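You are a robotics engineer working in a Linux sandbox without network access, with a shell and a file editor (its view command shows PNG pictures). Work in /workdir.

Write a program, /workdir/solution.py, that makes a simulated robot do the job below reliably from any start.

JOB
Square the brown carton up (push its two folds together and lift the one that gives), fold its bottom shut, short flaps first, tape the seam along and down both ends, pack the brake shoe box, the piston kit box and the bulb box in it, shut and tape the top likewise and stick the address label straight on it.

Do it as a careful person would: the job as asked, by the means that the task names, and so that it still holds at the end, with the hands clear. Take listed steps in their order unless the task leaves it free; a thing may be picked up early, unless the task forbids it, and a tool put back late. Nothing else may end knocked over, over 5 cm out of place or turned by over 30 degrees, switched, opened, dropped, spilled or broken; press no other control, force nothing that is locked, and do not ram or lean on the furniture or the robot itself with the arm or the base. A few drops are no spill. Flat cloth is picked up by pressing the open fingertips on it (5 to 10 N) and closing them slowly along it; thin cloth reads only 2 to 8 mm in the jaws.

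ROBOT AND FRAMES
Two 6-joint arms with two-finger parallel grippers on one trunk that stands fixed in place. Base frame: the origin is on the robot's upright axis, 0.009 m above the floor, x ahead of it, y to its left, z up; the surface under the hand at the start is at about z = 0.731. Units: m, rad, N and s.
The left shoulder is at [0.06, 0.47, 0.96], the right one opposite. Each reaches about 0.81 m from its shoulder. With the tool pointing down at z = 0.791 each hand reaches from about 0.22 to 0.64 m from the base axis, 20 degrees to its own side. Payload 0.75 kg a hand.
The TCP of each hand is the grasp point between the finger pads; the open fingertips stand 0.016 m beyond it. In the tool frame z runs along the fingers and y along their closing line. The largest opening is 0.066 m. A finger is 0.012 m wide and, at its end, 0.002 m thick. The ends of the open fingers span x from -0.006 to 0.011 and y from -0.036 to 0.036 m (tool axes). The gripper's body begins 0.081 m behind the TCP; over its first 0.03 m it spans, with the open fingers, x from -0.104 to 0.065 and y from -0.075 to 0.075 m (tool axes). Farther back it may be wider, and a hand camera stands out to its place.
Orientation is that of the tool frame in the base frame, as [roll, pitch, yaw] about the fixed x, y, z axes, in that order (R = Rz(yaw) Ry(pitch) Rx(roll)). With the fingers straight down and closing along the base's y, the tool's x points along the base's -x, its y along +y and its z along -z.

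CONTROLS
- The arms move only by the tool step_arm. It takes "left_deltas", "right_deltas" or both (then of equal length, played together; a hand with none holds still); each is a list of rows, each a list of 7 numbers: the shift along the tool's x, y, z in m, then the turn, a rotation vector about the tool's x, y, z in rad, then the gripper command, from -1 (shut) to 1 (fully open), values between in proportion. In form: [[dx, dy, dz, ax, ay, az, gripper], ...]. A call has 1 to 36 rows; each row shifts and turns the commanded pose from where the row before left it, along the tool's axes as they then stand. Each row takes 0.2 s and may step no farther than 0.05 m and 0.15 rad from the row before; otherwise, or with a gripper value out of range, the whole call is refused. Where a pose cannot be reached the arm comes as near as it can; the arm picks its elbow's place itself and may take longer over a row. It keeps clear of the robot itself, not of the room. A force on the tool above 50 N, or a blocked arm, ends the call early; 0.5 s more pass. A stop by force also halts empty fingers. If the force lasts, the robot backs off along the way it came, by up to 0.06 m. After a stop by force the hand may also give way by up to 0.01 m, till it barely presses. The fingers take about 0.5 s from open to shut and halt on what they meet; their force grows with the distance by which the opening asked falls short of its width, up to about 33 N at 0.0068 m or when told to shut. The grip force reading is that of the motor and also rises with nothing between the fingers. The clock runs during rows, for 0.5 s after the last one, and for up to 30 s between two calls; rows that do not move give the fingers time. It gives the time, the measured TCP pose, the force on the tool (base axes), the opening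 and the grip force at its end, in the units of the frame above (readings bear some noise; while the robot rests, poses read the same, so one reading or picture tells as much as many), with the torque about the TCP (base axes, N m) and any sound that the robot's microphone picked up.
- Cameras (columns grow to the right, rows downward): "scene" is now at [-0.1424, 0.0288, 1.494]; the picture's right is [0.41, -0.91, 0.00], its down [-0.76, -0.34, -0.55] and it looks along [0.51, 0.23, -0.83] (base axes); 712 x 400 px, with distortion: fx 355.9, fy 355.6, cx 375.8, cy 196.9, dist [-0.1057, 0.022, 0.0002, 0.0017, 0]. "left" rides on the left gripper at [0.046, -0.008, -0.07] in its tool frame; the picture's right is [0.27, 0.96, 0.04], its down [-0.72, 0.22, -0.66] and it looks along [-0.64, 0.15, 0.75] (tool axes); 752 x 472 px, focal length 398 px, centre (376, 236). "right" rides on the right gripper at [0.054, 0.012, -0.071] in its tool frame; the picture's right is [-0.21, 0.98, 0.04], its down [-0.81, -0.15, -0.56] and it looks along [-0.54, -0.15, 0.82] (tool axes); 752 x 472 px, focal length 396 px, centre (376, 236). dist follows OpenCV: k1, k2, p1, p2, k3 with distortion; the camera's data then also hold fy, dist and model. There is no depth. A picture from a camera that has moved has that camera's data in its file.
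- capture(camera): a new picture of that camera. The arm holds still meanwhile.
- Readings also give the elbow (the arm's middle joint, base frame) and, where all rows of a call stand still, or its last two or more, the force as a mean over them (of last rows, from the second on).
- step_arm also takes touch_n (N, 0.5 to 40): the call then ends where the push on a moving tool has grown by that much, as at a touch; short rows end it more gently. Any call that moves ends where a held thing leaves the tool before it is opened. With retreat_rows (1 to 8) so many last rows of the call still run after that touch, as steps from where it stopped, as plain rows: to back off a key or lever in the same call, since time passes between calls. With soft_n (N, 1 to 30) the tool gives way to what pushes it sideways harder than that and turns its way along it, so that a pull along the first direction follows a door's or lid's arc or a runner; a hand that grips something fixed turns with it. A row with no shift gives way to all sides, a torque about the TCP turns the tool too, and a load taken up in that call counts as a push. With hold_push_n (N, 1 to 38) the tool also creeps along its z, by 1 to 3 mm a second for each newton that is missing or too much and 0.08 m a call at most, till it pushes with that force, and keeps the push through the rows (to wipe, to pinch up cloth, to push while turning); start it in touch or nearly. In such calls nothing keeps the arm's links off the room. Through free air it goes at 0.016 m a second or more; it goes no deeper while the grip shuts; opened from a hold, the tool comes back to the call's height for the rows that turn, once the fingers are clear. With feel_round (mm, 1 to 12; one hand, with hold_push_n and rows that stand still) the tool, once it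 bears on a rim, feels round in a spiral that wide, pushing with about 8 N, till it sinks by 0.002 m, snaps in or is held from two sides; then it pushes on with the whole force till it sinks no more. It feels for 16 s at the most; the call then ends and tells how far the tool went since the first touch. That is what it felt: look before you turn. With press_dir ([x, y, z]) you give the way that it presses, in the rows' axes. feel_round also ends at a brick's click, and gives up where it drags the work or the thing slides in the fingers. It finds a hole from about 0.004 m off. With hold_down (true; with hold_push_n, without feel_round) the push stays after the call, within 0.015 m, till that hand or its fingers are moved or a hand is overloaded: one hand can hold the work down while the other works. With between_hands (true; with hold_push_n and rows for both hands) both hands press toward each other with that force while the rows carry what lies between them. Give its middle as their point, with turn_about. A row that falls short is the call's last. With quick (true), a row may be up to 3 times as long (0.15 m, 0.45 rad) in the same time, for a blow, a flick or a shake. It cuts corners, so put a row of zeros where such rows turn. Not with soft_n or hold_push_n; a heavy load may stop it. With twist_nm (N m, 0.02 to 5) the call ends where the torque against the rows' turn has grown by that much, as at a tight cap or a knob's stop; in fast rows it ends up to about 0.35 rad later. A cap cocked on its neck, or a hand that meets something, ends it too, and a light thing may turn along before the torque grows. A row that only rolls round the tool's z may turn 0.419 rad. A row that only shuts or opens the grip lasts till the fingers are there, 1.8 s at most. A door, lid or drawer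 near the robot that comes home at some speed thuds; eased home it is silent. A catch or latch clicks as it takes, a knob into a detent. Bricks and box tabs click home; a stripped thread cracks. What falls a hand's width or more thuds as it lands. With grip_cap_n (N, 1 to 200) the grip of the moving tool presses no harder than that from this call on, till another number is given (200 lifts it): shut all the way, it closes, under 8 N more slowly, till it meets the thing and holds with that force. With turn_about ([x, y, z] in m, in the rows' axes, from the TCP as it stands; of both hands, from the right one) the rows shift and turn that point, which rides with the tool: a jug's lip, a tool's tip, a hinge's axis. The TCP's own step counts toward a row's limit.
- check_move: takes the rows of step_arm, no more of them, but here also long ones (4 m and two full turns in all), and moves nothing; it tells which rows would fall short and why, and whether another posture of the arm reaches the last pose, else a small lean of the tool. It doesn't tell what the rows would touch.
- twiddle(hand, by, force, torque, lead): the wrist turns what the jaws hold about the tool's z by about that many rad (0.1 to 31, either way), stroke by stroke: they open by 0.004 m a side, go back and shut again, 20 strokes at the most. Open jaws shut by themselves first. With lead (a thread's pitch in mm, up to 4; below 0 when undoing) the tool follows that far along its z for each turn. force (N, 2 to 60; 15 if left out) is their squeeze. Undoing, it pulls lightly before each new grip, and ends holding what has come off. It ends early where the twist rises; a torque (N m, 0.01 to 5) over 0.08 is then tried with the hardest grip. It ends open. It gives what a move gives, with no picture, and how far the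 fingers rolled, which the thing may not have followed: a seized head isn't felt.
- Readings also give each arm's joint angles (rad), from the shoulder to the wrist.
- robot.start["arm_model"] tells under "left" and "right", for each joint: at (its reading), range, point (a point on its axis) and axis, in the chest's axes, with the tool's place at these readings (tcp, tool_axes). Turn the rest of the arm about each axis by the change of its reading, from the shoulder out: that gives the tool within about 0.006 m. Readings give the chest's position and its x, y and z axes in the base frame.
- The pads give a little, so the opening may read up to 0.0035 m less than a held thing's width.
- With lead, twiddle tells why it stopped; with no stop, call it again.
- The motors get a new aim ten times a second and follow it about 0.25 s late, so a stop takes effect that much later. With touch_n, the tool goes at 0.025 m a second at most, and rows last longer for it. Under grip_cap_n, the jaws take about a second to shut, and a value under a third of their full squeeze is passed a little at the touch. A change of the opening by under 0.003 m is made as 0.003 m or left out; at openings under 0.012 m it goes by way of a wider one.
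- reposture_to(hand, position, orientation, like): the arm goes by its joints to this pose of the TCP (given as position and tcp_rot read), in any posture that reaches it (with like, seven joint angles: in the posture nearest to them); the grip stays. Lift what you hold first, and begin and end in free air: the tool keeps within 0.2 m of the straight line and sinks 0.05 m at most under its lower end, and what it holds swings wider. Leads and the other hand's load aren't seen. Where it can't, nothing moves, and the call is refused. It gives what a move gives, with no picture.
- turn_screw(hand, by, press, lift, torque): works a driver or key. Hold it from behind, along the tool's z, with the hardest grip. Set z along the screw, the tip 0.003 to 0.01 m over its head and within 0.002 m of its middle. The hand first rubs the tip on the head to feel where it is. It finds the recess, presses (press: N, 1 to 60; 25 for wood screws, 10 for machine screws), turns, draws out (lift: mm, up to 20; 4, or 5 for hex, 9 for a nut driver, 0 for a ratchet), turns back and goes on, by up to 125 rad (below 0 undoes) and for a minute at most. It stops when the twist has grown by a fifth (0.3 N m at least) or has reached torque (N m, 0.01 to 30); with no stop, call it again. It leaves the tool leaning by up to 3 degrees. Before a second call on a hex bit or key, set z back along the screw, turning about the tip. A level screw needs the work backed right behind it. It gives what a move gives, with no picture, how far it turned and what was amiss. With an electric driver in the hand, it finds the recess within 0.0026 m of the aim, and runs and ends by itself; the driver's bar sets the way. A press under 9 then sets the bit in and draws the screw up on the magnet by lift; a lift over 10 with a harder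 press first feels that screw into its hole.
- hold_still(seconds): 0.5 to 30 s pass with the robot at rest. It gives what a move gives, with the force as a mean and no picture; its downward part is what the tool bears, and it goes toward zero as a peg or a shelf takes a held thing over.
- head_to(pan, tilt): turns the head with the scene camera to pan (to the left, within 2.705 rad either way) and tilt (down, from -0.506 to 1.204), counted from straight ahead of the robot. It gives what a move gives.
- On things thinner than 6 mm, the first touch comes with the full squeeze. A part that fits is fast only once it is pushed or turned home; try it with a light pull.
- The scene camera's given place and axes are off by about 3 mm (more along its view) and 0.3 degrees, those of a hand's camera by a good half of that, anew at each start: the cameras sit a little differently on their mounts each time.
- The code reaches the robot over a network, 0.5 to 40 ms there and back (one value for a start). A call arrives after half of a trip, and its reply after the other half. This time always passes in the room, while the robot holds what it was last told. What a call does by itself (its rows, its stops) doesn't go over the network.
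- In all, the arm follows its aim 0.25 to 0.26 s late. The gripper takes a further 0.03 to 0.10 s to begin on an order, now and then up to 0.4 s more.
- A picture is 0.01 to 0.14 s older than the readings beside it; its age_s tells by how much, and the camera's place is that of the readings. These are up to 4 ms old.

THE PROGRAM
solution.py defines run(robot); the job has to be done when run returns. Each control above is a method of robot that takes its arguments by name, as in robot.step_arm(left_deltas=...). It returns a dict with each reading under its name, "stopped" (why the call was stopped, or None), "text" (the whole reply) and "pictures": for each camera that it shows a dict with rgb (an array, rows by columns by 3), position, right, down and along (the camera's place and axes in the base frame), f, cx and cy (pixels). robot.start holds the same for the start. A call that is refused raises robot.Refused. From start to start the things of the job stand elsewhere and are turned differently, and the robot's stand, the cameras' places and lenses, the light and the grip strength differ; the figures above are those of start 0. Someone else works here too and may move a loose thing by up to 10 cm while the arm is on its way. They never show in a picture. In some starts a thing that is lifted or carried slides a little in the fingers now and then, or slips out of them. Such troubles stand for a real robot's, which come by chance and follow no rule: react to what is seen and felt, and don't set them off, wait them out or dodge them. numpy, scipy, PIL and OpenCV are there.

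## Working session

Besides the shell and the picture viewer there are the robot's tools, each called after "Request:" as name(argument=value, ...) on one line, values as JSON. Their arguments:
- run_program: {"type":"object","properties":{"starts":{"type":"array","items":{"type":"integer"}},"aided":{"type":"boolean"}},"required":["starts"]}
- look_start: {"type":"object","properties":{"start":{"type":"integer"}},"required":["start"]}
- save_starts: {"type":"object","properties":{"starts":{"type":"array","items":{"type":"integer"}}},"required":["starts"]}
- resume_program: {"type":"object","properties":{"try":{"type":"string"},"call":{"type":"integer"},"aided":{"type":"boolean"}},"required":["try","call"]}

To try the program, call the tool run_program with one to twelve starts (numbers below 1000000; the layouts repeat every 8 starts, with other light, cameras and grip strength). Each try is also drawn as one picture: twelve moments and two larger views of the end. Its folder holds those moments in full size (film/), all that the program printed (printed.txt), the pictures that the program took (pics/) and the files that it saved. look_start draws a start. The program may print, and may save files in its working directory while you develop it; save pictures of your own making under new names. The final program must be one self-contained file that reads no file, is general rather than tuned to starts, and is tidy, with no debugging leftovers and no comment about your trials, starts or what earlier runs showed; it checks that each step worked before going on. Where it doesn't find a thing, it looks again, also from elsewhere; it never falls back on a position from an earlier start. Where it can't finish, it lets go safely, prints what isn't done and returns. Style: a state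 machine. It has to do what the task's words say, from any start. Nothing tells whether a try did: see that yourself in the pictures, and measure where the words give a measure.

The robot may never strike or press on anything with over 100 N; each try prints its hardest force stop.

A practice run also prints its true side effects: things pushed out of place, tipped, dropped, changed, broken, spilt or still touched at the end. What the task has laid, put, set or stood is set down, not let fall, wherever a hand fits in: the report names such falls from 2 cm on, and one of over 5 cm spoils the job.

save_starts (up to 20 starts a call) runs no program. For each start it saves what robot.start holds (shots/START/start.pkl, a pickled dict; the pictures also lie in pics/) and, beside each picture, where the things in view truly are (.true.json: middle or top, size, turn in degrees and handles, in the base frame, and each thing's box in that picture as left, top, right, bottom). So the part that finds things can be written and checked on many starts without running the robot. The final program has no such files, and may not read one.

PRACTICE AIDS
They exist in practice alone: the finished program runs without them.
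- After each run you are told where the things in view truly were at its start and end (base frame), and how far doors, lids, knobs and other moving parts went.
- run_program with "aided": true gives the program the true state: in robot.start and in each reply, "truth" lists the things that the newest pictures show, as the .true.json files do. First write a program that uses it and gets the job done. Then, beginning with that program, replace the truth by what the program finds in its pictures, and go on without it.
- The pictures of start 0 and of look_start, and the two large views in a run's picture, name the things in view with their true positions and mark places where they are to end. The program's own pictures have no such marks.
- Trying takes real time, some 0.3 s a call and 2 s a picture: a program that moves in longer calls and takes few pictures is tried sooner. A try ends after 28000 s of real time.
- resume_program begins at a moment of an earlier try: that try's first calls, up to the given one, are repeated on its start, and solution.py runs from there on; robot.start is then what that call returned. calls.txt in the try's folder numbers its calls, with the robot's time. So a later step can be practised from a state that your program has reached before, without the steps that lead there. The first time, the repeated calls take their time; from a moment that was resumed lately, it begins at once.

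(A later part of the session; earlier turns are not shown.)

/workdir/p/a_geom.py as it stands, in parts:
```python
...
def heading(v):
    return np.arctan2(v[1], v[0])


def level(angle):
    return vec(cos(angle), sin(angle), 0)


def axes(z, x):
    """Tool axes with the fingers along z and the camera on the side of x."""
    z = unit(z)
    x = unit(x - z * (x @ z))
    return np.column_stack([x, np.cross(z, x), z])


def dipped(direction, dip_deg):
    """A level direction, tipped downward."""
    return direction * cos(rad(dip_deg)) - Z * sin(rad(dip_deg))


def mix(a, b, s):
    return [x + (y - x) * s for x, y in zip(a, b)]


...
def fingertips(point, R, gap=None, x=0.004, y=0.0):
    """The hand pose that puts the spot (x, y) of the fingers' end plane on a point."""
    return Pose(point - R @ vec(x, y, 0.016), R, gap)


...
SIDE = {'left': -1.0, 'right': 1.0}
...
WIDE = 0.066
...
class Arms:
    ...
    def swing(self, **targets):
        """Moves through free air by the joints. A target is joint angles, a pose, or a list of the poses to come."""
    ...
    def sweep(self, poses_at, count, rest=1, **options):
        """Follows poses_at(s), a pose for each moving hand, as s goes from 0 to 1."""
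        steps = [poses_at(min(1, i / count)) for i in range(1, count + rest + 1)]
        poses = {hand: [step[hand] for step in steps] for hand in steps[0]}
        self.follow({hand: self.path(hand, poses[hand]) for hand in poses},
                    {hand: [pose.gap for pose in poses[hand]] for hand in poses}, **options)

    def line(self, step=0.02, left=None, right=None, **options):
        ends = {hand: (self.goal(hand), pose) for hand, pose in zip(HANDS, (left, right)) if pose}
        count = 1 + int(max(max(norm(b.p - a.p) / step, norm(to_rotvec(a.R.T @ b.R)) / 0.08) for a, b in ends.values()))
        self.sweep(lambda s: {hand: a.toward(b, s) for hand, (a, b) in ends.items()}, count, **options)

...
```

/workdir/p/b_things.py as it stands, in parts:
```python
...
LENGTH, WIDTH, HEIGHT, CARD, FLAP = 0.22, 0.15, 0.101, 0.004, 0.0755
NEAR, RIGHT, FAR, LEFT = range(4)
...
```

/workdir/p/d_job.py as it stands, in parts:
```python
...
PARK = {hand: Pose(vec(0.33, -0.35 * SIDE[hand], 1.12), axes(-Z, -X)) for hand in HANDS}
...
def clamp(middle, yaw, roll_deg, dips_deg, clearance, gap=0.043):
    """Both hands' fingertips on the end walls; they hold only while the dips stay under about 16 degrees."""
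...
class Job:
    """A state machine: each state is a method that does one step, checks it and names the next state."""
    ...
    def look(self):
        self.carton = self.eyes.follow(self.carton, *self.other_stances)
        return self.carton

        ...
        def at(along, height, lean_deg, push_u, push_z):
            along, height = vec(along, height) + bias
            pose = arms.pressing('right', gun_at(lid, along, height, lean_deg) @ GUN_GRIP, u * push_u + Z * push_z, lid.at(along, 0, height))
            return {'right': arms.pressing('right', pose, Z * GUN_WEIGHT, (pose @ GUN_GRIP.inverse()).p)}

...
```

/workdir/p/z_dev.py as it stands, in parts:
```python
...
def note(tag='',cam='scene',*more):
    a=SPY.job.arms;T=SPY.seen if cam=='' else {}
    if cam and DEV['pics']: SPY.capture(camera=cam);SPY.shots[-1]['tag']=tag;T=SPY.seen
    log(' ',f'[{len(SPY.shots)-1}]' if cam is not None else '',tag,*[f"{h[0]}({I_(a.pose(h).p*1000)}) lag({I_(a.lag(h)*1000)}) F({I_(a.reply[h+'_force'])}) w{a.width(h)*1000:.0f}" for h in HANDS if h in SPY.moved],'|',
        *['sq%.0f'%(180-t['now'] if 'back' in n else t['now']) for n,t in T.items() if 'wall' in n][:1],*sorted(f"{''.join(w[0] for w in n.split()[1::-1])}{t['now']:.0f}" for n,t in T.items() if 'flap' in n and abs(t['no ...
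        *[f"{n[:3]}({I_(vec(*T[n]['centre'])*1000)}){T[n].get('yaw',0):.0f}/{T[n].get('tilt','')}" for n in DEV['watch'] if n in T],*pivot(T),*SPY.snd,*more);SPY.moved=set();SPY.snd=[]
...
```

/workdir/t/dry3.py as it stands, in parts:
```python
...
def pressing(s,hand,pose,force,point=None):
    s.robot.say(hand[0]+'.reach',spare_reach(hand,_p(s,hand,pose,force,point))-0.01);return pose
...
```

Request:
resume_program(try="093_start23", call=104, aided=true)

```text
start 23: the program ran to its end; ended at 220 s after 18 calls; force stops 0; side effects: none; picture: runs/094_start23/film.png
truly, at the start (base frame, m): brown carton middle [0.45, -0.101, 0.735], turned -104.0 degrees; brake shoe box middle [0.383, 0.111, 0.753], turned -89.0 degrees; brown carton inside top [0.406, -0.091, 0.812], turned -104.0 degrees; piston kit box middle [0.535, 0.115, 0.755], turned 61.0 degrees; bulb box middle [0.459, 0.134, 0.751], turned 67.0 degrees; address label middle [0.654, 0.095, 0.808], turned -104.0 degrees; brown carton back bottom flap middle [0.327, -0.225, 0.744], turned to 0.0 degrees (shut 90.0, open 0.0); brown carton left bottom flap middle [0.376, -0.047, 0.742], turned to 0.0 degrees (shut 90.0, open 0.0); brown carton front bottom flap middle [0.363, -0.08, 0.735], turned to 0.0 degrees (shut 90.0, open 0.0); brown carton back wall middle [0.413, -0.247, 0.744], turned to 178.0 degrees (shut 90.0, open 0.0); brown carton left wall middle [0.458, -0.067, 0.742], turned to 2.0 degrees (shut 90.0, open 0.0); brown carton back top flap middle [0.499, -0.269, 0.744], turned to 0.0 degrees (shut 90.0, open 0.0); brown carton front top flap middle [0.536, -0.123, 0.735], turned to 0.0 degrees (shut 90.0, open 0.0); brown carton left top flap middle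 [0.54, -0.088, 0.742], turned to 0.0 degrees (shut 90.0, open 0.0); label feeder middle [0.679, 0.088, 0.771], turned -104.0 degrees
truly, at the end (base frame, m): brown carton middle [0.345, -0.128, 0.86], turned -32.0 degrees; brake shoe box middle [0.383, 0.111, 0.753], turned -89.0 degrees; brown carton inside top [0.386, -0.063, 0.904], turned -32.0 degrees; piston kit box middle [0.535, 0.115, 0.755], turned 61.0 degrees; bulb box middle [0.459, 0.134, 0.751], turned 67.0 degrees; address label middle [0.654, 0.095, 0.808], turned -104.0 degrees; brown carton front bottom flap middle [0.345, -0.128, 0.948], turned to 0.0 degrees (shut 90.0, open 0.0); brown carton right bottom flap middle [0.504, -0.146, 0.944], turned to 1.5 degrees (shut 90.0, open 0.0); brown carton left bottom flap middle [0.316, -0.028, 0.944], turned to 1.5 degrees (shut 90.0, open 0.0); brown carton right wall middle [0.504, -0.147, 0.86], turned to 63.7 degrees (shut 90.0, open 0.0); brown carton back bottom flap middle [0.474, -0.046, 0.948], turned to 0.0 degrees (shut 90.0, open 0.0); brown carton left wall middle [0.315, -0.027, 0.86], turned to 63.7 degrees (shut 90.0, open 0.0); brown carton front top flap middle [0.345, -0.128, 0.771], turned to 0.5 degrees (shut 90.0, open 0.0); red tape gun middle [0.413, -0.524, 0.762], turned -116.0 degrees; brown carton back wall middle [0.474, -0.046, 0.86], turned to 116.3 degrees (shut 90.0, open 0.0); brown carton right top flap middle [0.504, -0.147, 0.775], turned to 0.0 degrees (shut 90.0, open 0.0)
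truly, parts that move: brown carton back bottom flap turns from 90 (shut) to 0 (open) degrees: 0 at the start, 0 to 0 on the way, 0 at the end; brown carton left bottom flap turns from 90 (shut) to 0 (open) degrees: 0 at the start, 0 to 1.8 on the way, 1.5 at the end; brown carton front bottom flap turns from 90 (shut) to 0 (open) degrees: 0 at the start, 0 to 0 on the way, 0 at the end; brown carton back wall turns from 90 (shut) to 0 (open) degrees: 178 at the start, 45 to 178 on the way, 116.3 at the end; brown carton left wall turns from 90 (shut) to 0 (open) degrees: 2 at the start, 2 to 135 on the way, 63.7 at the end; brown carton back top flap turns from 90 (shut) to 0 (open) degrees: 0 at the start, 0 to 0.1 on the way, 0.1 at the end; brown carton front top flap turns from 90 (shut) to 0 (open) degrees: 0 at the start, 0 to 0.6 on the way, 0.5 at the end; brown carton left top flap turns from 90 (shut) to 0 (open) degrees: 0 at the start, 0 to 0 on the way, -0 at the end
exp: the right hand cannot reach that far
```

```bash
cd /workdir && cut -c1-200 runs/094*/log.txt; grep -h '^  roll\|^  tape\|droop' runs/093_start25/log.txt | sed 's/ l(.*|/ |/; s/ add([^ ]*//' | head -12 | cut -c1-420; grep -h '^  roll\|^  tape' runs/093_start24/log.txt | head -8| cut -c1-420
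```

```text
== 0 exp call 104 t=190
  [0] look carto(407,-92,858,-66) by(1,2,1) 87,0,3,3,-2,1 0.92 | sq87 bro(335,-119,860)-66/90
  [1] (0, 22, 15) l(361,0,977) lag(-1,0,0) F(-4,8,2) w40 r(451,-183,975) lag(0,1,2) F(1,-1,-4) w40 | sq61 bl2 br2 bro(339,-120,860)-38/90
  [2] (0, 22, 35) l(368,-20,971) lag(0,1,-3) F(-6,10,-1) w40 r(443,-164,968) lag(-1,1,2) F(1,-2,-4) w40 | sq47 bl2 br2 bro(338,-113,860)-30/90
  [3] look carto(411,-88,858,-32) by(4,4,35) 63,-2,5,2,-1,0 0.93 l(329,350,1122) lag(1,0,-2) F(1,-1,-5) w40 r(329,-349,1121) lag(1,-1,-1) F(8,3,4) w40 | sq64 bro(345,-128,860)-32/90
  [4] TROUBLE the right hand cannot reach that far | sq64 bro(345,-128,860)-32/90
== 1 recover call 122 t=220
  [58] look carto(392,-113,875,-62) by(-1,0,0) 90,87,91,92,90,7 0.89 r(503,-351,1049) lag(-4,-1,9) F(-11,-2,-11) w22 | sq91 bb90 bf90 bl90 tf6 droop54
  [59] beside r(447,-260,1056) lag(-2,4,9) F(15,0,-1) w22 | sq91 bb90 bf90 bl90 tf6 droop51
  [60] righted r(447,-258,1059) lag(0,2,5) F(2,0,0) w22 | sq91 bb90 bf90 bl90 tf6 droop-3
  [61] look carto(388,-113,875,-63) by(-4,1,-1) 90,87,92,95,90,7 0.89 r(459,-274,1150) lag(-3,0,10) F(-1,1,-10) w22 | sq91 bb90 bf90 bl90 br90 tf6 droop-2
  [62] ready r(505,-361,1093) lag(-1,-3,5) F(12,0,-6) w22 | sq91 bb90 bf90 bl90 br90 tf6 droop8
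  [63] hold | sq91 bb90 bf53 bl90 tb2 droop7
  [64] end r(267,115,994) lag(5,-2,7) F(-1,7,0) w23 | sq91 bb90 bf47 bl90 tb4 droop8
  roll 142,-41>0,-1,-3 126,-41>-1,-1,-5 126,-39>-3,-3,-6 126,-35>-6,-2,-5 126,-22>-9,-2,-7 126,-2>-11,-2,-8! 124,20>-14,0,-1 110,19>-5,0,-1 103,12>-1,1,1 70,12>-2,0,1 0,12>0,2,3 -60,12>1,2,4 -105,12>-3,0,1 -130,10>-2,-3,-7 -130,-15>0,-1,0 -126,-16>2,0,0 -126,-36>4,1,1 -126,-54>8,2,-1! -126,-53>0,-2,-3! -152,-50>0,-2,-4 -166,60>3,0,-6 100,100>6,3,-3
  tape 99,98,106,104,103,103,103,103,103,103,103,103,103,103,103,103,103,103,103,103,103,103,103,103,103,103,102,102,102,102,102,101,101,102,102,102
  tape 99,100,100,99,99
  tape 103,104,101,101,100
  [84] look carto(381,-118,875,-72) by(-3,0,0) 89,90,87,93,90,4 0.91 r(509,-345,1056) lag(-1,-1,2) F(-14,-5,-11) w22 | sq90 bb90 bf90 bl90 br90 droop51
  roll 142,-41>1,-1,-2 126,-41>-1,-1,-3r 126,-22>-2,-3,-10r 126,-2>-2,-3,-10 124,20>-10,-1,-3r 110,19>-3,1,0 103,12>-3,2,0r 70,12>1,-1,-1r 0,12>3,1,2rr -60,12>2,-1,3rr -105,12>1,-2,1r -130,10>-3,-3,-8 -130,-15>-1,0,3 -126,-16>3,1,-2r -126,-36>3,0,3 -126,-54>3,1,3r -126,-53>2,0,-1s -152,-50>3,-1,-7 -166,60>4,0,-8 100,100>2,1,-3
  tape 41,41,41,41,41,42,42,40,41,41,41,41,41,40,40,40,41,41,40,41,41,41,41,40,39,40,40,41,40,40,40,40,41,40,39,40
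  tape 56,57,58,59,59
  tape 66,65,69,66,67
  roll 142,-41>0,0,-2 126,-41>2,-2,-5 126,-39>2,-4,-7 126,-35>-1,-5,-9 126,-22>-2,-4,-9 126,-2>-4,-4,-10 124,20>-10,-3,-4 110,19>-3,-2,-4 103,12>-1,-2,-4 70,12>0,0,-5r 0,12>3,-1,-5rr -60,12>2,-1,-5rr -105,12>-5,-4,-9r -130,10>-2,-2,-17 -130,-15>0,0,-8 -126,-16>7,1,-14r -126,-36>7,1,-5 -126,-54>7,-1,-8rsr -126,-53>6,-1,-12r -152,-50>8,-3,-17 -166,60>8,-1,-18s 100,100>7,0,-11
  tape 40,40,40,40,40,41,40,40,41,40,41,41,41,40,41,40,39,40,40,41,41,39,40,40,40,40,40,40,40,41,41,41,41,41,41,41
  tape 57,56,57,57,56
  tape 72,101,101,99,99
```

```bash
cd /workdir; cat > p/y_dev_exp.py <<'E'

def exp(self):
    arms=self.arms;home=self.look()
    for flat,gap,dip,lever in ((1,WIDE,10,0.045),(1,WIDE,0,0.045),(0,0,8,0.069),(0,0,0,0.045),(1,0,10,0.045),(1,WIDE,10,0.066),(1,WIDE,-8,0.045),(0,0,-8,0.045)):
        carton=self.look();u, w = carton.R[:, 0], carton.R[:, 1]
        def push(off, up=0.0):
            poses={}
            for hand, side, camera in (('left', LEFT, 1), ('right', RIGHT, -1)):
                flap, R = carton.flap(side, 0), axes(dipped(-SIDE[hand] * u, dip), -Z if flat else w * camera)
                poses[hand] = fingertips(flap.at(0, -CARD / 2 - off, lever) + Z * up, R, gap)
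            return poses
        arms.swing(**push(0.05, 0.02))
        arms.line(**push(0.01));arms.line(0.003, **push(-0.002),rest=2);note((flat,gap,dip,lever))
        arms.line(0.002, **push(-0.006),rest=3);note('in')
        arms.line(0.004,**push(0.01));arms.line(**push(0.05,0.02));arms.swing(**PARK)
        c=self.look()
        def hands(s,cl,up=0,f=0):
            p,yaw=mix((c.at(0,0,0.01+up),heading(c.R[:,0])),(home.at(0,0,0.01+up),heading(home.R[:,0])),s)
            return {h:arms.pressing(h,P,-SIDE[h]*level(yaw)*f) for h,P in clamp(p,yaw,0,(10,10),cl,WIDE).items()}
        arms.swing(**hands(0,0.04,0.1));arms.line(**hands(0,0.02));arms.line(0.003,**hands(0,0));arms.line(0.003,**hands(0,0,0,8));arms.sweep(lambda s:hands(s,0,0,8),10,2)
        arms.line(0.003,**hands(1,0));arms.line(0.005,**hands(1,0.02));arms.line(**hands(1,0.04,0.1));arms.swing(**PARK);self.carton=home
    return 'done'
Job.exp=exp
E
./mk2 -r 093_start23 -i 5 -state exp -w 'brown carton'
```

```text
resume 093_start23 call 104 fold_short
```

Request:
resume_program(try="093_start23", call=104, aided=true)

```text
start 23: the program ran to its end; ended at 654 s after 225 calls; force stops 0; side effects: none; picture: runs/095_start23/film.png
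truly, at the start (base frame, m): brown carton middle [0.45, -0.101, 0.735], turned -104.0 degrees; brake shoe box middle [0.383, 0.111, 0.753], turned -89.0 degrees; brown carton inside top [0.406, -0.091, 0.812], turned -104.0 degrees; piston kit box middle [0.535, 0.115, 0.755], turned 61.0 degrees; bulb box middle [0.459, 0.134, 0.751], turned 67.0 degrees; address label middle [0.654, 0.095, 0.808], turned -104.0 degrees; brown carton back bottom flap middle [0.327, -0.225, 0.744], turned to 0.0 degrees (shut 90.0, open 0.0); brown carton left bottom flap middle [0.376, -0.047, 0.742], turned to 0.0 degrees (shut 90.0, open 0.0); brown carton front bottom flap middle [0.363, -0.08, 0.735], turned to 0.0 degrees (shut 90.0, open 0.0); brown carton back wall middle [0.413, -0.247, 0.744], turned to 178.0 degrees (shut 90.0, open 0.0); brown carton left wall middle [0.458, -0.067, 0.742], turned to 2.0 degrees (shut 90.0, open 0.0); brown carton back top flap middle [0.499, -0.269, 0.744], turned to 0.0 degrees (shut 90.0, open 0.0); brown carton front top flap middle [0.536, -0.123, 0.735], turned to 0.0 degrees (shut 90.0, open 0.0); brown carton left top flap middle [0.54, -0.088, 0.742], turned to 0.0 degrees (shut 90.0, open 0.0); label feeder middle [0.679, 0.088, 0.771], turned -104.0 degrees
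truly, at the end (base frame, m): brown carton middle [0.334, -0.12, 0.86], turned -65.0 degrees; brake shoe box middle [0.383, 0.111, 0.753], turned -89.0 degrees; brown carton inside top [0.404, -0.087, 0.904], turned -65.0 degrees; piston kit box middle [0.535, 0.115, 0.755], turned 61.0 degrees; bulb box middle [0.459, 0.134, 0.751], turned 67.0 degrees; address label middle [0.654, 0.095, 0.808], turned -104.0 degrees; brown carton right bottom flap middle [0.452, -0.191, 0.945], turned to 1.4 degrees (shut 90.0, open 0.0); brown carton front bottom flap middle [0.334, -0.12, 0.948], turned to 0.0 degrees (shut 90.0, open 0.0); brown carton right wall middle [0.452, -0.192, 0.86], turned to 87.5 degrees (shut 90.0, open 0.0); brown carton back bottom flap middle [0.476, -0.061, 0.948], turned to 0.0 degrees (shut 90.0, open 0.0); brown carton left bottom flap middle [0.359, 0.01, 0.945], turned to 1.4 degrees (shut 90.0, open 0.0); brown carton right top flap middle [0.452, -0.192, 0.775], turned to 0.0 degrees (shut 90.0, open 0.0); brown carton back wall middle [0.476, -0.061, 0.86], turned to 92.5 degrees (shut 90.0, open 0.0); brown carton front top flap middle [0.334, -0.119, 0.771], turned to 0.5 degrees (shut 90.0, open 0.0); red tape gun middle [0.413, -0.524, 0.762], turned -116.0 degrees; brown carton left wall middle [0.359, 0.011, 0.86], turned to 87.5 degrees (shut 90.0, open 0.0)
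truly, parts that move: brown carton back bottom flap turns from 90 (shut) to 0 (open) degrees: 0 at the start, 0 to 0 on the way, 0 at the end; brown carton left bottom flap turns from 90 (shut) to 0 (open) degrees: 0 at the start, 0 to 7.8 on the way, 1.4 at the end; brown carton front bottom flap turns from 90 (shut) to 0 (open) degrees: 0 at the start, 0 to 0 on the way, 0 at the end; brown carton back wall turns from 90 (shut) to 0 (open) degrees: 178 at the start, 89.7 to 178 on the way, 92.5 at the end; brown carton left wall turns from 90 (shut) to 0 (open) degrees: 2 at the start, 2 to 90.3 on the way, 87.5 at the end; brown carton back top flap turns from 90 (shut) to 0 (open) degrees: 0 at the start, 0 to 0.1 on the way, 0.1 at the end; brown carton front top flap turns from 90 (shut) to 0 (open) degrees: 0 at the start, 0 to 0.5 on the way, 0.5 at the end; brown carton left top flap turns from 90 (shut) to 0 (open) degrees: 0 at the start, 0 to 0 on the way, -0 at the end
```

```bash
cd /workdir && sed 's/ l(.*|/ |/' runs/095*/log.txt | cut -c1-200
```

```text
== 0 exp call 104 t=190
  [0] look carto(406,-92,858,-66) by(1,2,1) 87,0,3,3,-2,1 0.92 | sq87 bro(335,-119,860)-66/90
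  [1] look carto(407,-92,858,-66) by(0,0,0) 87,0,3,3,-2,1 0.92 | sq87 bro(335,-119,860)-66/90
  [2] (1, 0.066, 10, 0.045) | sq90 bl3 br3 bro(337,-123,860)-66/90
  [3] in | sq90 bl7 br7 bro(337,-123,860)-66/90
  [4] look carto(406,-91,858,-65) by(0,1,1) 87,0,5,3,0,1 0.91 | sq87 bro(335,-118,860)-65/90
  [5] look carto(406,-92,858,-65) by(0,0,1) 87,0,5,3,0,1 0.91 | sq88 bro(335,-120,860)-65/90
  [6] (1, 0.066, 0, 0.045) | sq90 bl2 br2 bro(337,-124,860)-65/90
  [7] in | sq90 bl6 br6 bro(337,-125,860)-65/90
  [8] look carto(406,-92,858,-64) by(0,0,1) 87,0,5,3,-1,1 0.91 | sq88 bro(336,-122,860)-64/90
  [9] look carto(407,-92,858,-65) by(1,1,1) 87,0,5,3,-1,1 0.91 | sq88 bro(336,-120,860)-65/90
  [10] (0, 0, 8, 0.069) | sq87 bl3 br2 bro(336,-120,860)-65/90
  [11] in | sq87 bl5 br5 bro(337,-120,860)-65/90
  [12] look carto(409,-92,858,-65) by(1,0,0) 87,0,5,3,0,0 0.90 | sq87 bro(337,-120,860)-65/90
  [13] look carto(405,-92,858,-65) by(-1,0,1) 87,0,5,3,-1,1 0.91 | sq88 bro(334,-120,860)-65/90
  [14] (0, 0, 0, 0.045) | sq87 bl3 br2 bro(334,-121,860)-65/90
  [15] in | sq87 bl7 br5 bro(335,-122,860)-65/90
  [16] look carto(406,-92,858,-64) by(1,0,1) 86,0,5,3,0,0 0.91 | sq87 bro(334,-120,860)-64/90
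  [17] look carto(405,-92,858,-65) by(-1,1,1) 87,0,5,3,-1,1 0.91 | sq88 bro(334,-120,860)-65/90
  [18] (1, 0, 10, 0.045) | sq87 bl4 br2 bro(334,-120,860)-65/90
  [19] in | sq87 bl7 br6 bro(335,-120,860)-65/90
  [20] look carto(406,-92,858,-65) by(1,0,0) 86,0,5,3,-1,1 0.92 | sq86 bro(335,-118,860)-65/90
  [21] look carto(406,-92,858,-65) by(-1,0,1) 87,0,5,3,-1,1 0.91 | sq88 bro(335,-120,860)-65/90
  [22] (1, 0.066, 10, 0.066) | sq88 bl3 br3 bro(336,-121,860)-65/90
  [23] in | sq89 bl6 br5 bro(337,-123,860)-65/90
  [24] look carto(406,-90,858,-64) by(1,2,1) 87,0,5,3,0,1 0.90 | sq88 bro(335,-120,860)-64/90
  [25] look carto(406,-91,858,-65) by(0,1,1) 87,0,5,3,0,1 0.91 | sq88 bro(335,-119,860)-65/90
  [26] (1, 0.066, -8, 0.045) | sq89 bl4 br3 bro(337,-123,860)-65/90
  [27] in | sq89 bl8 br7 bro(337,-123,860)-64/90
  [28] look carto(406,-90,858,-63) by(0,1,1) 87,0,5,3,0,0 0.90 | sq88 bro(336,-120,860)-64/90
  [29] look carto(405,-92,858,-65) by(-1,0,1) 87,0,5,3,-1,1 0.92 | sq88 bro(334,-120,860)-65/90
  [30] (0, 0, -8, 0.045) | sq87 bl4 br3 bro(335,-121,860)-65/90
  [31] in | sq87 bl7 br6 bro(336,-121,860)-65/90
  [32] look carto(406,-92,858,-64) by(1,0,1) 87,0,5,3,-1,1 0.90 | sq87 bro(335,-120,860)-64/90
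== 1 done call 329 t=654
```

```bash
cd /workdir && ls && wc -l p/*.py
```

```text
L
LD
LL
LS
__pycache__
ed.py
exp
mk
mk2
old
p
pics
runs
shots
solution.py
src
start0
t
  320 p/a_geom.py
  201 p/b_things.py
  312 p/c_eyes.py
  711 p/d_job.py
   23 p/y_dev_exp.py
   63 p/z_dev.py
 1630 total
```

```bash
cd /workdir && cat p/a_geom.py
```

```text
"""Erects, packs, tapes and labels a carton with two arms. Units: m, rad, N; names ending in _deg hold degrees."""
from collections import Counter
from contextlib import suppress
from dataclasses import dataclass, replace
from functools import cache

import cv2
import numpy as np
from scipy.ndimage import gaussian_filter1d, map_coordinates, maximum_filter1d
from scipy.optimize import minimize
from scipy.spatial import ConvexHull
from scipy.spatial.transform import Rotation

# ---------------------------------------------------------------- geometry

rad, deg, sin, cos, norm = np.radians, np.degrees, np.sin, np.cos, np.linalg.norm
X, Y, Z = np.eye(3)


def vec(*values):
    return np.array(values, float)


def unit(v):
    return v / norm(v)


def turn(axis, angle):
    x, y, z = axis
    k = np.array([[0, -z, y], [z, 0, -x], [-y, x, 0]])
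    return np.eye(3) + sin(angle) * k + (1 - cos(angle)) * k @ k


def from_rotvec(v):
    angle = norm(v)
    return turn(v / angle, angle) if angle > 1e-12 else np.eye(3)


def to_rotvec(R):
    return Rotation.from_matrix(R).as_rotvec()


def wrap(angle, period=2 * np.pi):
    return (angle + period / 2) % period - period / 2


def heading(v):
    return np.arctan2(v[1], v[0])


def level(angle):
    return vec(cos(angle), sin(angle), 0)


def axes(z, x):
    """Tool axes with the fingers along z and the camera on the side of x."""
    z = unit(z)
    x = unit(x - z * (x @ z))
    return np.column_stack([x, np.cross(z, x), z])


def dipped(direction, dip_deg):
    """A level direction, tipped downward."""
    return direction * cos(rad(dip_deg)) - Z * sin(rad(dip_deg))


def mix(a, b, s):
    return [x + (y - x) * s for x, y in zip(a, b)]


@dataclass
class Pose:
    """A frame in the base frame; for a hand, gap is the opening of its jaws (None leaves them)."""
    p: np.ndarray
    R: np.ndarray
    gap: float = None

    def at(self, x, y, z):
        return self.p + self.R @ vec(x, y, z)

    def __matmul__(self, local):
        return replace(local, p=self.at(*local.p), R=self.R @ local.R)

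    def inverse(self):
        return Pose(-self.R.T @ self.p, self.R.T)

    def moved(self, shift):
        return replace(self, p=self.p + shift)

    def back(self, distance):
        return self.moved(-self.R[:, 2] * distance)

    def toward(self, other, s):
        return Pose(self.p + (other.p - self.p) * s, self.R @ from_rotvec(to_rotvec(self.R.T @ other.R) * s), other.gap)


def nudge(change, pivot=np.zeros(3)):
    """A shift by change[:3] and a turn about a pivot by change[3:]."""
    R = from_rotvec(change[3:])
    return Pose(change[:3] + pivot - R @ pivot, R)


def fingertips(point, R, gap=None, x=0.004, y=0.0):
    """The hand pose that puts the spot (x, y) of the fingers' end plane on a point."""
    return Pose(point - R @ vec(x, y, 0.016), R, gap)


class Trouble(Exception):
    """A step did not work."""


def require(condition, trouble):
    if not condition:
        raise Trouble(trouble)


# ---------------------------------------------------------------- arms

HANDS = ('left', 'right')
SIDE = {'left': -1.0, 'right': 1.0}
SHOULDER = {'left': vec(0.06, 0.47, 0.96), 'right': vec(0.06, -0.47, 0.96)}
UPPER_ARM, FOREARM, HAND, ELBOW_CRANK = 0.30586, 0.3, 0.19974, 0.196
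JOINT_LOW = vec(-3.054, -1.815, 0.035, -3.054, -1.8326, -3.054)
JOINT_HIGH = vec(3.054, 1.2217, 3.1067, 3.054, 2.199, 3.054)
JOINT_FRICTION = vec(0.0023, 0.0155, 0.0078, 0.0017, 0.0035, 0.0038)
JOINT_SAG = vec(0, 0.047, 0.021, 0.1, 0.12, 0)
JOINT_STIFFNESS = vec(160, 280, 330, 40, 160, 20)
WIDE = 0.066


def forward(hand, q):
    s = SIDE[hand]
    base = turn(Z, s * q[0])
    forearm = base @ turn(Y, q[1] + q[2])
    R = forearm @ turn(Z, s * q[3]) @ turn(Y, q[4]) @ turn(Z, s * q[5])
    upper = base @ vec(sin(q[1] + ELBOW_CRANK), 0, cos(q[1] + ELBOW_CRANK))
    return Pose(SHOULDER[hand] + upper * UPPER_ARM + forearm[:, 2] * FOREARM + R[:, 2] * HAND, R)


def joint_torques(hand, q, lever, force):
    """The torques that exert a force at a point given in the tool's axes."""
    point = forward(hand, q).at(*lever)
    return np.array([force @ (forward(hand, q + step).at(*lever) - point) for step in np.eye(6) * 1e-5]) / 1e-5


def spare_reach(hand, pose):
    return UPPER_ARM + FOREARM - norm(pose.at(0, 0, -HAND) - SHOULDER[hand])


def postures(hand, pose):
    """The two sets of joint angles that reach a pose: wrist bent one way or the other."""
    require(spare_reach(hand, pose) > 0, f'the {hand} hand cannot reach that far')
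    s, wrist = SIDE[hand], pose.at(0, 0, -HAND) - SHOULDER[hand]
    bend = np.arccos((wrist @ wrist - UPPER_ARM ** 2 - FOREARM ** 2) / (2 * UPPER_ARM * FOREARM))
    lift = np.arctan2(norm(wrist[:2]), wrist[2]) - np.arctan2(FOREARM * sin(bend), UPPER_ARM + FOREARM * cos(bend))
    M = (turn(Z, heading(wrist)) @ turn(Y, lift + bend)).T @ pose.R
    arm = [s * heading(wrist), lift - ELBOW_CRANK, bend + ELBOW_CRANK]
    a, b, c = s * heading(M[:, 2]), np.arccos(np.clip(M[2, 2], -1, 1)), s * np.arctan2(M[2, 1], -M[2, 0])
    return vec(*arm, a, b, c), vec(*arm, wrap(a + np.pi), -b, wrap(c + np.pi))


def joint_room(q):
    return np.min(np.minimum(q - JOINT_LOW, JOINT_HIGH - q))


def joint_path(hand, q, poses):
    path = []
    for pose in poses:
        q = q + min((wrap(option - q) for option in postures(hand, pose)), key=lambda change: np.abs(change).sum())
        path.append(q)


def best_posture(hand, poses):
    """Joint angles at the first pose from which the others are followed farthest from the joints' ends."""
    poses = poses[:1] + [a.toward(b, s / 6) for a, b in zip(poses, poses[1:]) for s in range(1, 7)]

    def merit(q):
        return min(joint_room(joint_path(hand, q, poses)), 0.5) - 0.05 * abs(q[3])
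    return max(postures(hand, poses[0]), key=merit)


class Arms:
    """Moves both arms, allowing for friction, sag, the offsets of the joints' readings and how each arm sits on the trunk."""

    def __init__(self, robot):
        self.robot = robot
        self.reply = robot.start
        self.offset, self.lead = ({hand: np.zeros(6) for hand in HANDS} for _ in range(2))
        self.seat = {hand: nudge(np.zeros(6)) for hand in HANDS}
        self.aim = {hand: self.joints(hand) for hand in HANDS}
        self.sent = {hand: forward(hand, self.reading(hand)) for hand in HANDS}
        self.gap = {hand: WIDE for hand in HANDS}
        self.heard = ''

    def reading(self, hand):
        return np.delete(self.reply[hand + '_joint angles'], 2)

    def joints(self, hand):
        return self.reading(hand) + self.offset[hand]

    def pose(self, hand):
        return self.seat[hand] @ forward(hand, self.joints(hand))

    def goal(self, hand):
        return self.seat[hand] @ forward(hand, self.aim[hand])

    def path(self, hand, poses):
        return joint_path(hand, self.aim[hand], [self.seat[hand].inverse() @ pose for pose in poses])

    def solids(self, hand):
        return [solid(self.seat[hand], 0, 1, part) for part in arm_solids(hand, self.joints(hand), self.width(hand))]

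    def lag(self, hand):
        """How far the hand stays behind its goal, as when it presses on something."""
        return self.goal(hand).p - self.pose(hand).p

    def width(self, hand):
        return self.reply[hand + '_gripper_width']

    def pressing(self, hand, pose, force, point=None):
        """The goal at which the soft arm, stopped at that pose, presses with that force at a point."""
        q = self.path(hand, [pose])[0]
        lever = vec(0.004, 0, 0.016) if point is None else pose.R.T @ (point - pose.p)
        return replace(self.seat[hand] @ forward(hand, q + joint_torques(hand, q, lever, force) / JOINT_STIFFNESS), gap=pose.gap)

    def command(self, hand):
        """The joint readings to ask for so that the arm comes to rest on its aim."""
        sag = JOINT_SAG * joint_torques(hand, self.aim[hand], (0, 0, -0.14), Z)
        return np.clip(self.aim[hand] - self.offset[hand] + self.lead[hand] + sag, JOINT_LOW + 0.02, JOINT_HIGH - 0.02)

    def reposture(self, hand, q):
        """Goes to joint angles by the robot's own planner, which also sets the commanded pose outright."""
        self.aim[hand], self.lead[hand] = q, np.zeros(6)
        asked = self.command(hand)
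        pose = self.sent[hand] = forward(hand, asked)
        self.reply = self.robot.reposture_to(hand=hand, position=pose.p.tolist(), like=np.insert(asked, 2, 0).tolist(),
                                             orientation=Rotation.from_matrix(pose.R).as_euler('xyz').tolist())

    def take_up(self, hand):
        """Takes up the command where the arm stands."""
        try:
            self.reposture(hand, self.joints(hand))
        except self.robot.Refused:
            self.sent[hand] = forward(hand, self.reading(hand))

    def follow(self, paths, gaps=None, **options):
        """Plays joint paths of equal length."""
        rows = {hand: [] for hand in paths}
        for i in range(min(map(len, paths.values()))):
            goals, pieces = {}, 1
            for hand, path in paths.items():
                pull = self.lead[hand] + (path[i] - self.aim[hand]) * JOINT_FRICTION / 0.001
                self.lead[hand], self.aim[hand] = np.clip(pull, -JOINT_FRICTION, JOINT_FRICTION), path[i]
                if gaps and gaps[hand][i] is not None:
                    self.gap[hand] = gaps[hand][i]
                a, b = self.sent[hand], forward(hand, self.command(hand))
                pieces = max(pieces, 1 + int(max(norm(b.p - a.p) / 0.045, norm(to_rotvec(a.R.T @ b.R)) / 0.14)))
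                goals[hand] = b
            for hand, goal in goals.items():
                for left in range(pieces, 0, -1):
                    a, b = self.sent[hand], self.sent[hand].toward(goal, 1 / left)
                    row = [*a.R.T @ (b.p - a.p), *to_rotvec(a.R.T @ b.R), min(1, 2 * self.gap[hand] / WIDE - 1)]
                    rows[hand].append([float(value) for value in row])
                    self.sent[hand] = b
        count = min(map(len, rows.values()))
        for part in np.array_split(np.arange(count), -(-count // 36)):
            deltas = {hand + '_deltas': [rows[hand][i] for i in part] for hand in rows}
            self.reply = self.robot.step_arm(**deltas, **options)
            self.heard += ''.join(line for line in self.reply['text'].split('\n') if line.startswith('heard'))
            stopped = self.reply['stopped']
            if stopped or 'out of reach' in self.reply['text']:
                for hand in rows:
                    self.take_up(hand)
                require(not stopped, stopped)
                return

    def swing(self, **targets):
        """Moves through free air by the joints. A target is joint angles, a pose, or a list of the poses to come."""
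        ends, count = {}, 1
        for hand, target in targets.items():
            target = [target] if isinstance(target, Pose) else target
            if isinstance(target, list):
                self.gap[hand] = self.gap[hand] if target[0].gap is None else target[0].gap
                target = best_posture(hand, [self.seat[hand].inverse() @ pose for pose in target])
            start = self.aim[hand]
            if start[4] * target[4] < 0:
                before, after = sorted(np.clip((vec(-0.2, 0.2) - start[4]) / (target[4] - start[4]), 0, 1))
                self.swing(**{hand: start + (target - start) * before})
                self.reposture(hand, start + (target - start) * after)
            change = np.abs(target - self.aim[hand]) / vec(0.07, 0.08, 0.1, 0.13, 0.13, 0.13)
            ends[hand], count = target, max(count, 1 + int(change.max()))
        shares = [*np.arange(1, count + 1) / (count + 0.3), 1, 1]
        self.follow({hand: [self.aim[hand] + (end - self.aim[hand]) * s for s in shares] for hand, end in ends.items()})

    def sweep(self, poses_at, count, rest=1, **options):
        """Follows poses_at(s), a pose for each moving hand, as s goes from 0 to 1."""
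        steps = [poses_at(min(1, i / count)) for i in range(1, count + rest + 1)]
        poses = {hand: [step[hand] for step in steps] for hand in steps[0]}
        self.follow({hand: self.path(hand, poses[hand]) for hand in poses},
                    {hand: [pose.gap for pose in poses[hand]] for hand in poses}, **options)

    def line(self, step=0.02, left=None, right=None, **options):
        ends = {hand: (self.goal(hand), pose) for hand, pose in zip(HANDS, (left, right)) if pose}
        count = 1 + int(max(max(norm(b.p - a.p) / step, norm(to_rotvec(a.R.T @ b.R)) / 0.08) for a, b in ends.values()))
        self.sweep(lambda s: {hand: a.toward(b, s) for hand, (a, b) in ends.items()}, count, **options)

    def jaws(self, hand, gap, force=200):
        self.follow({hand: [self.aim[hand]] * 4}, {hand: [gap] * 4}, grip_cap_n=force)
        return self.width(hand)

    def withdraw(self, hand, back, clear):
        """Draws a hand back along its fingers and up toward a clear height, as far as it reaches."""
        start = self.pose(hand).back(back)
        for share in (0, 0.5, 1):
            pose = start.moved(Z * share * max(0, clear - start.p[2]))
            if room(hand, pose, []) > 0:
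                self.line(0.012, **{hand: pose})
```

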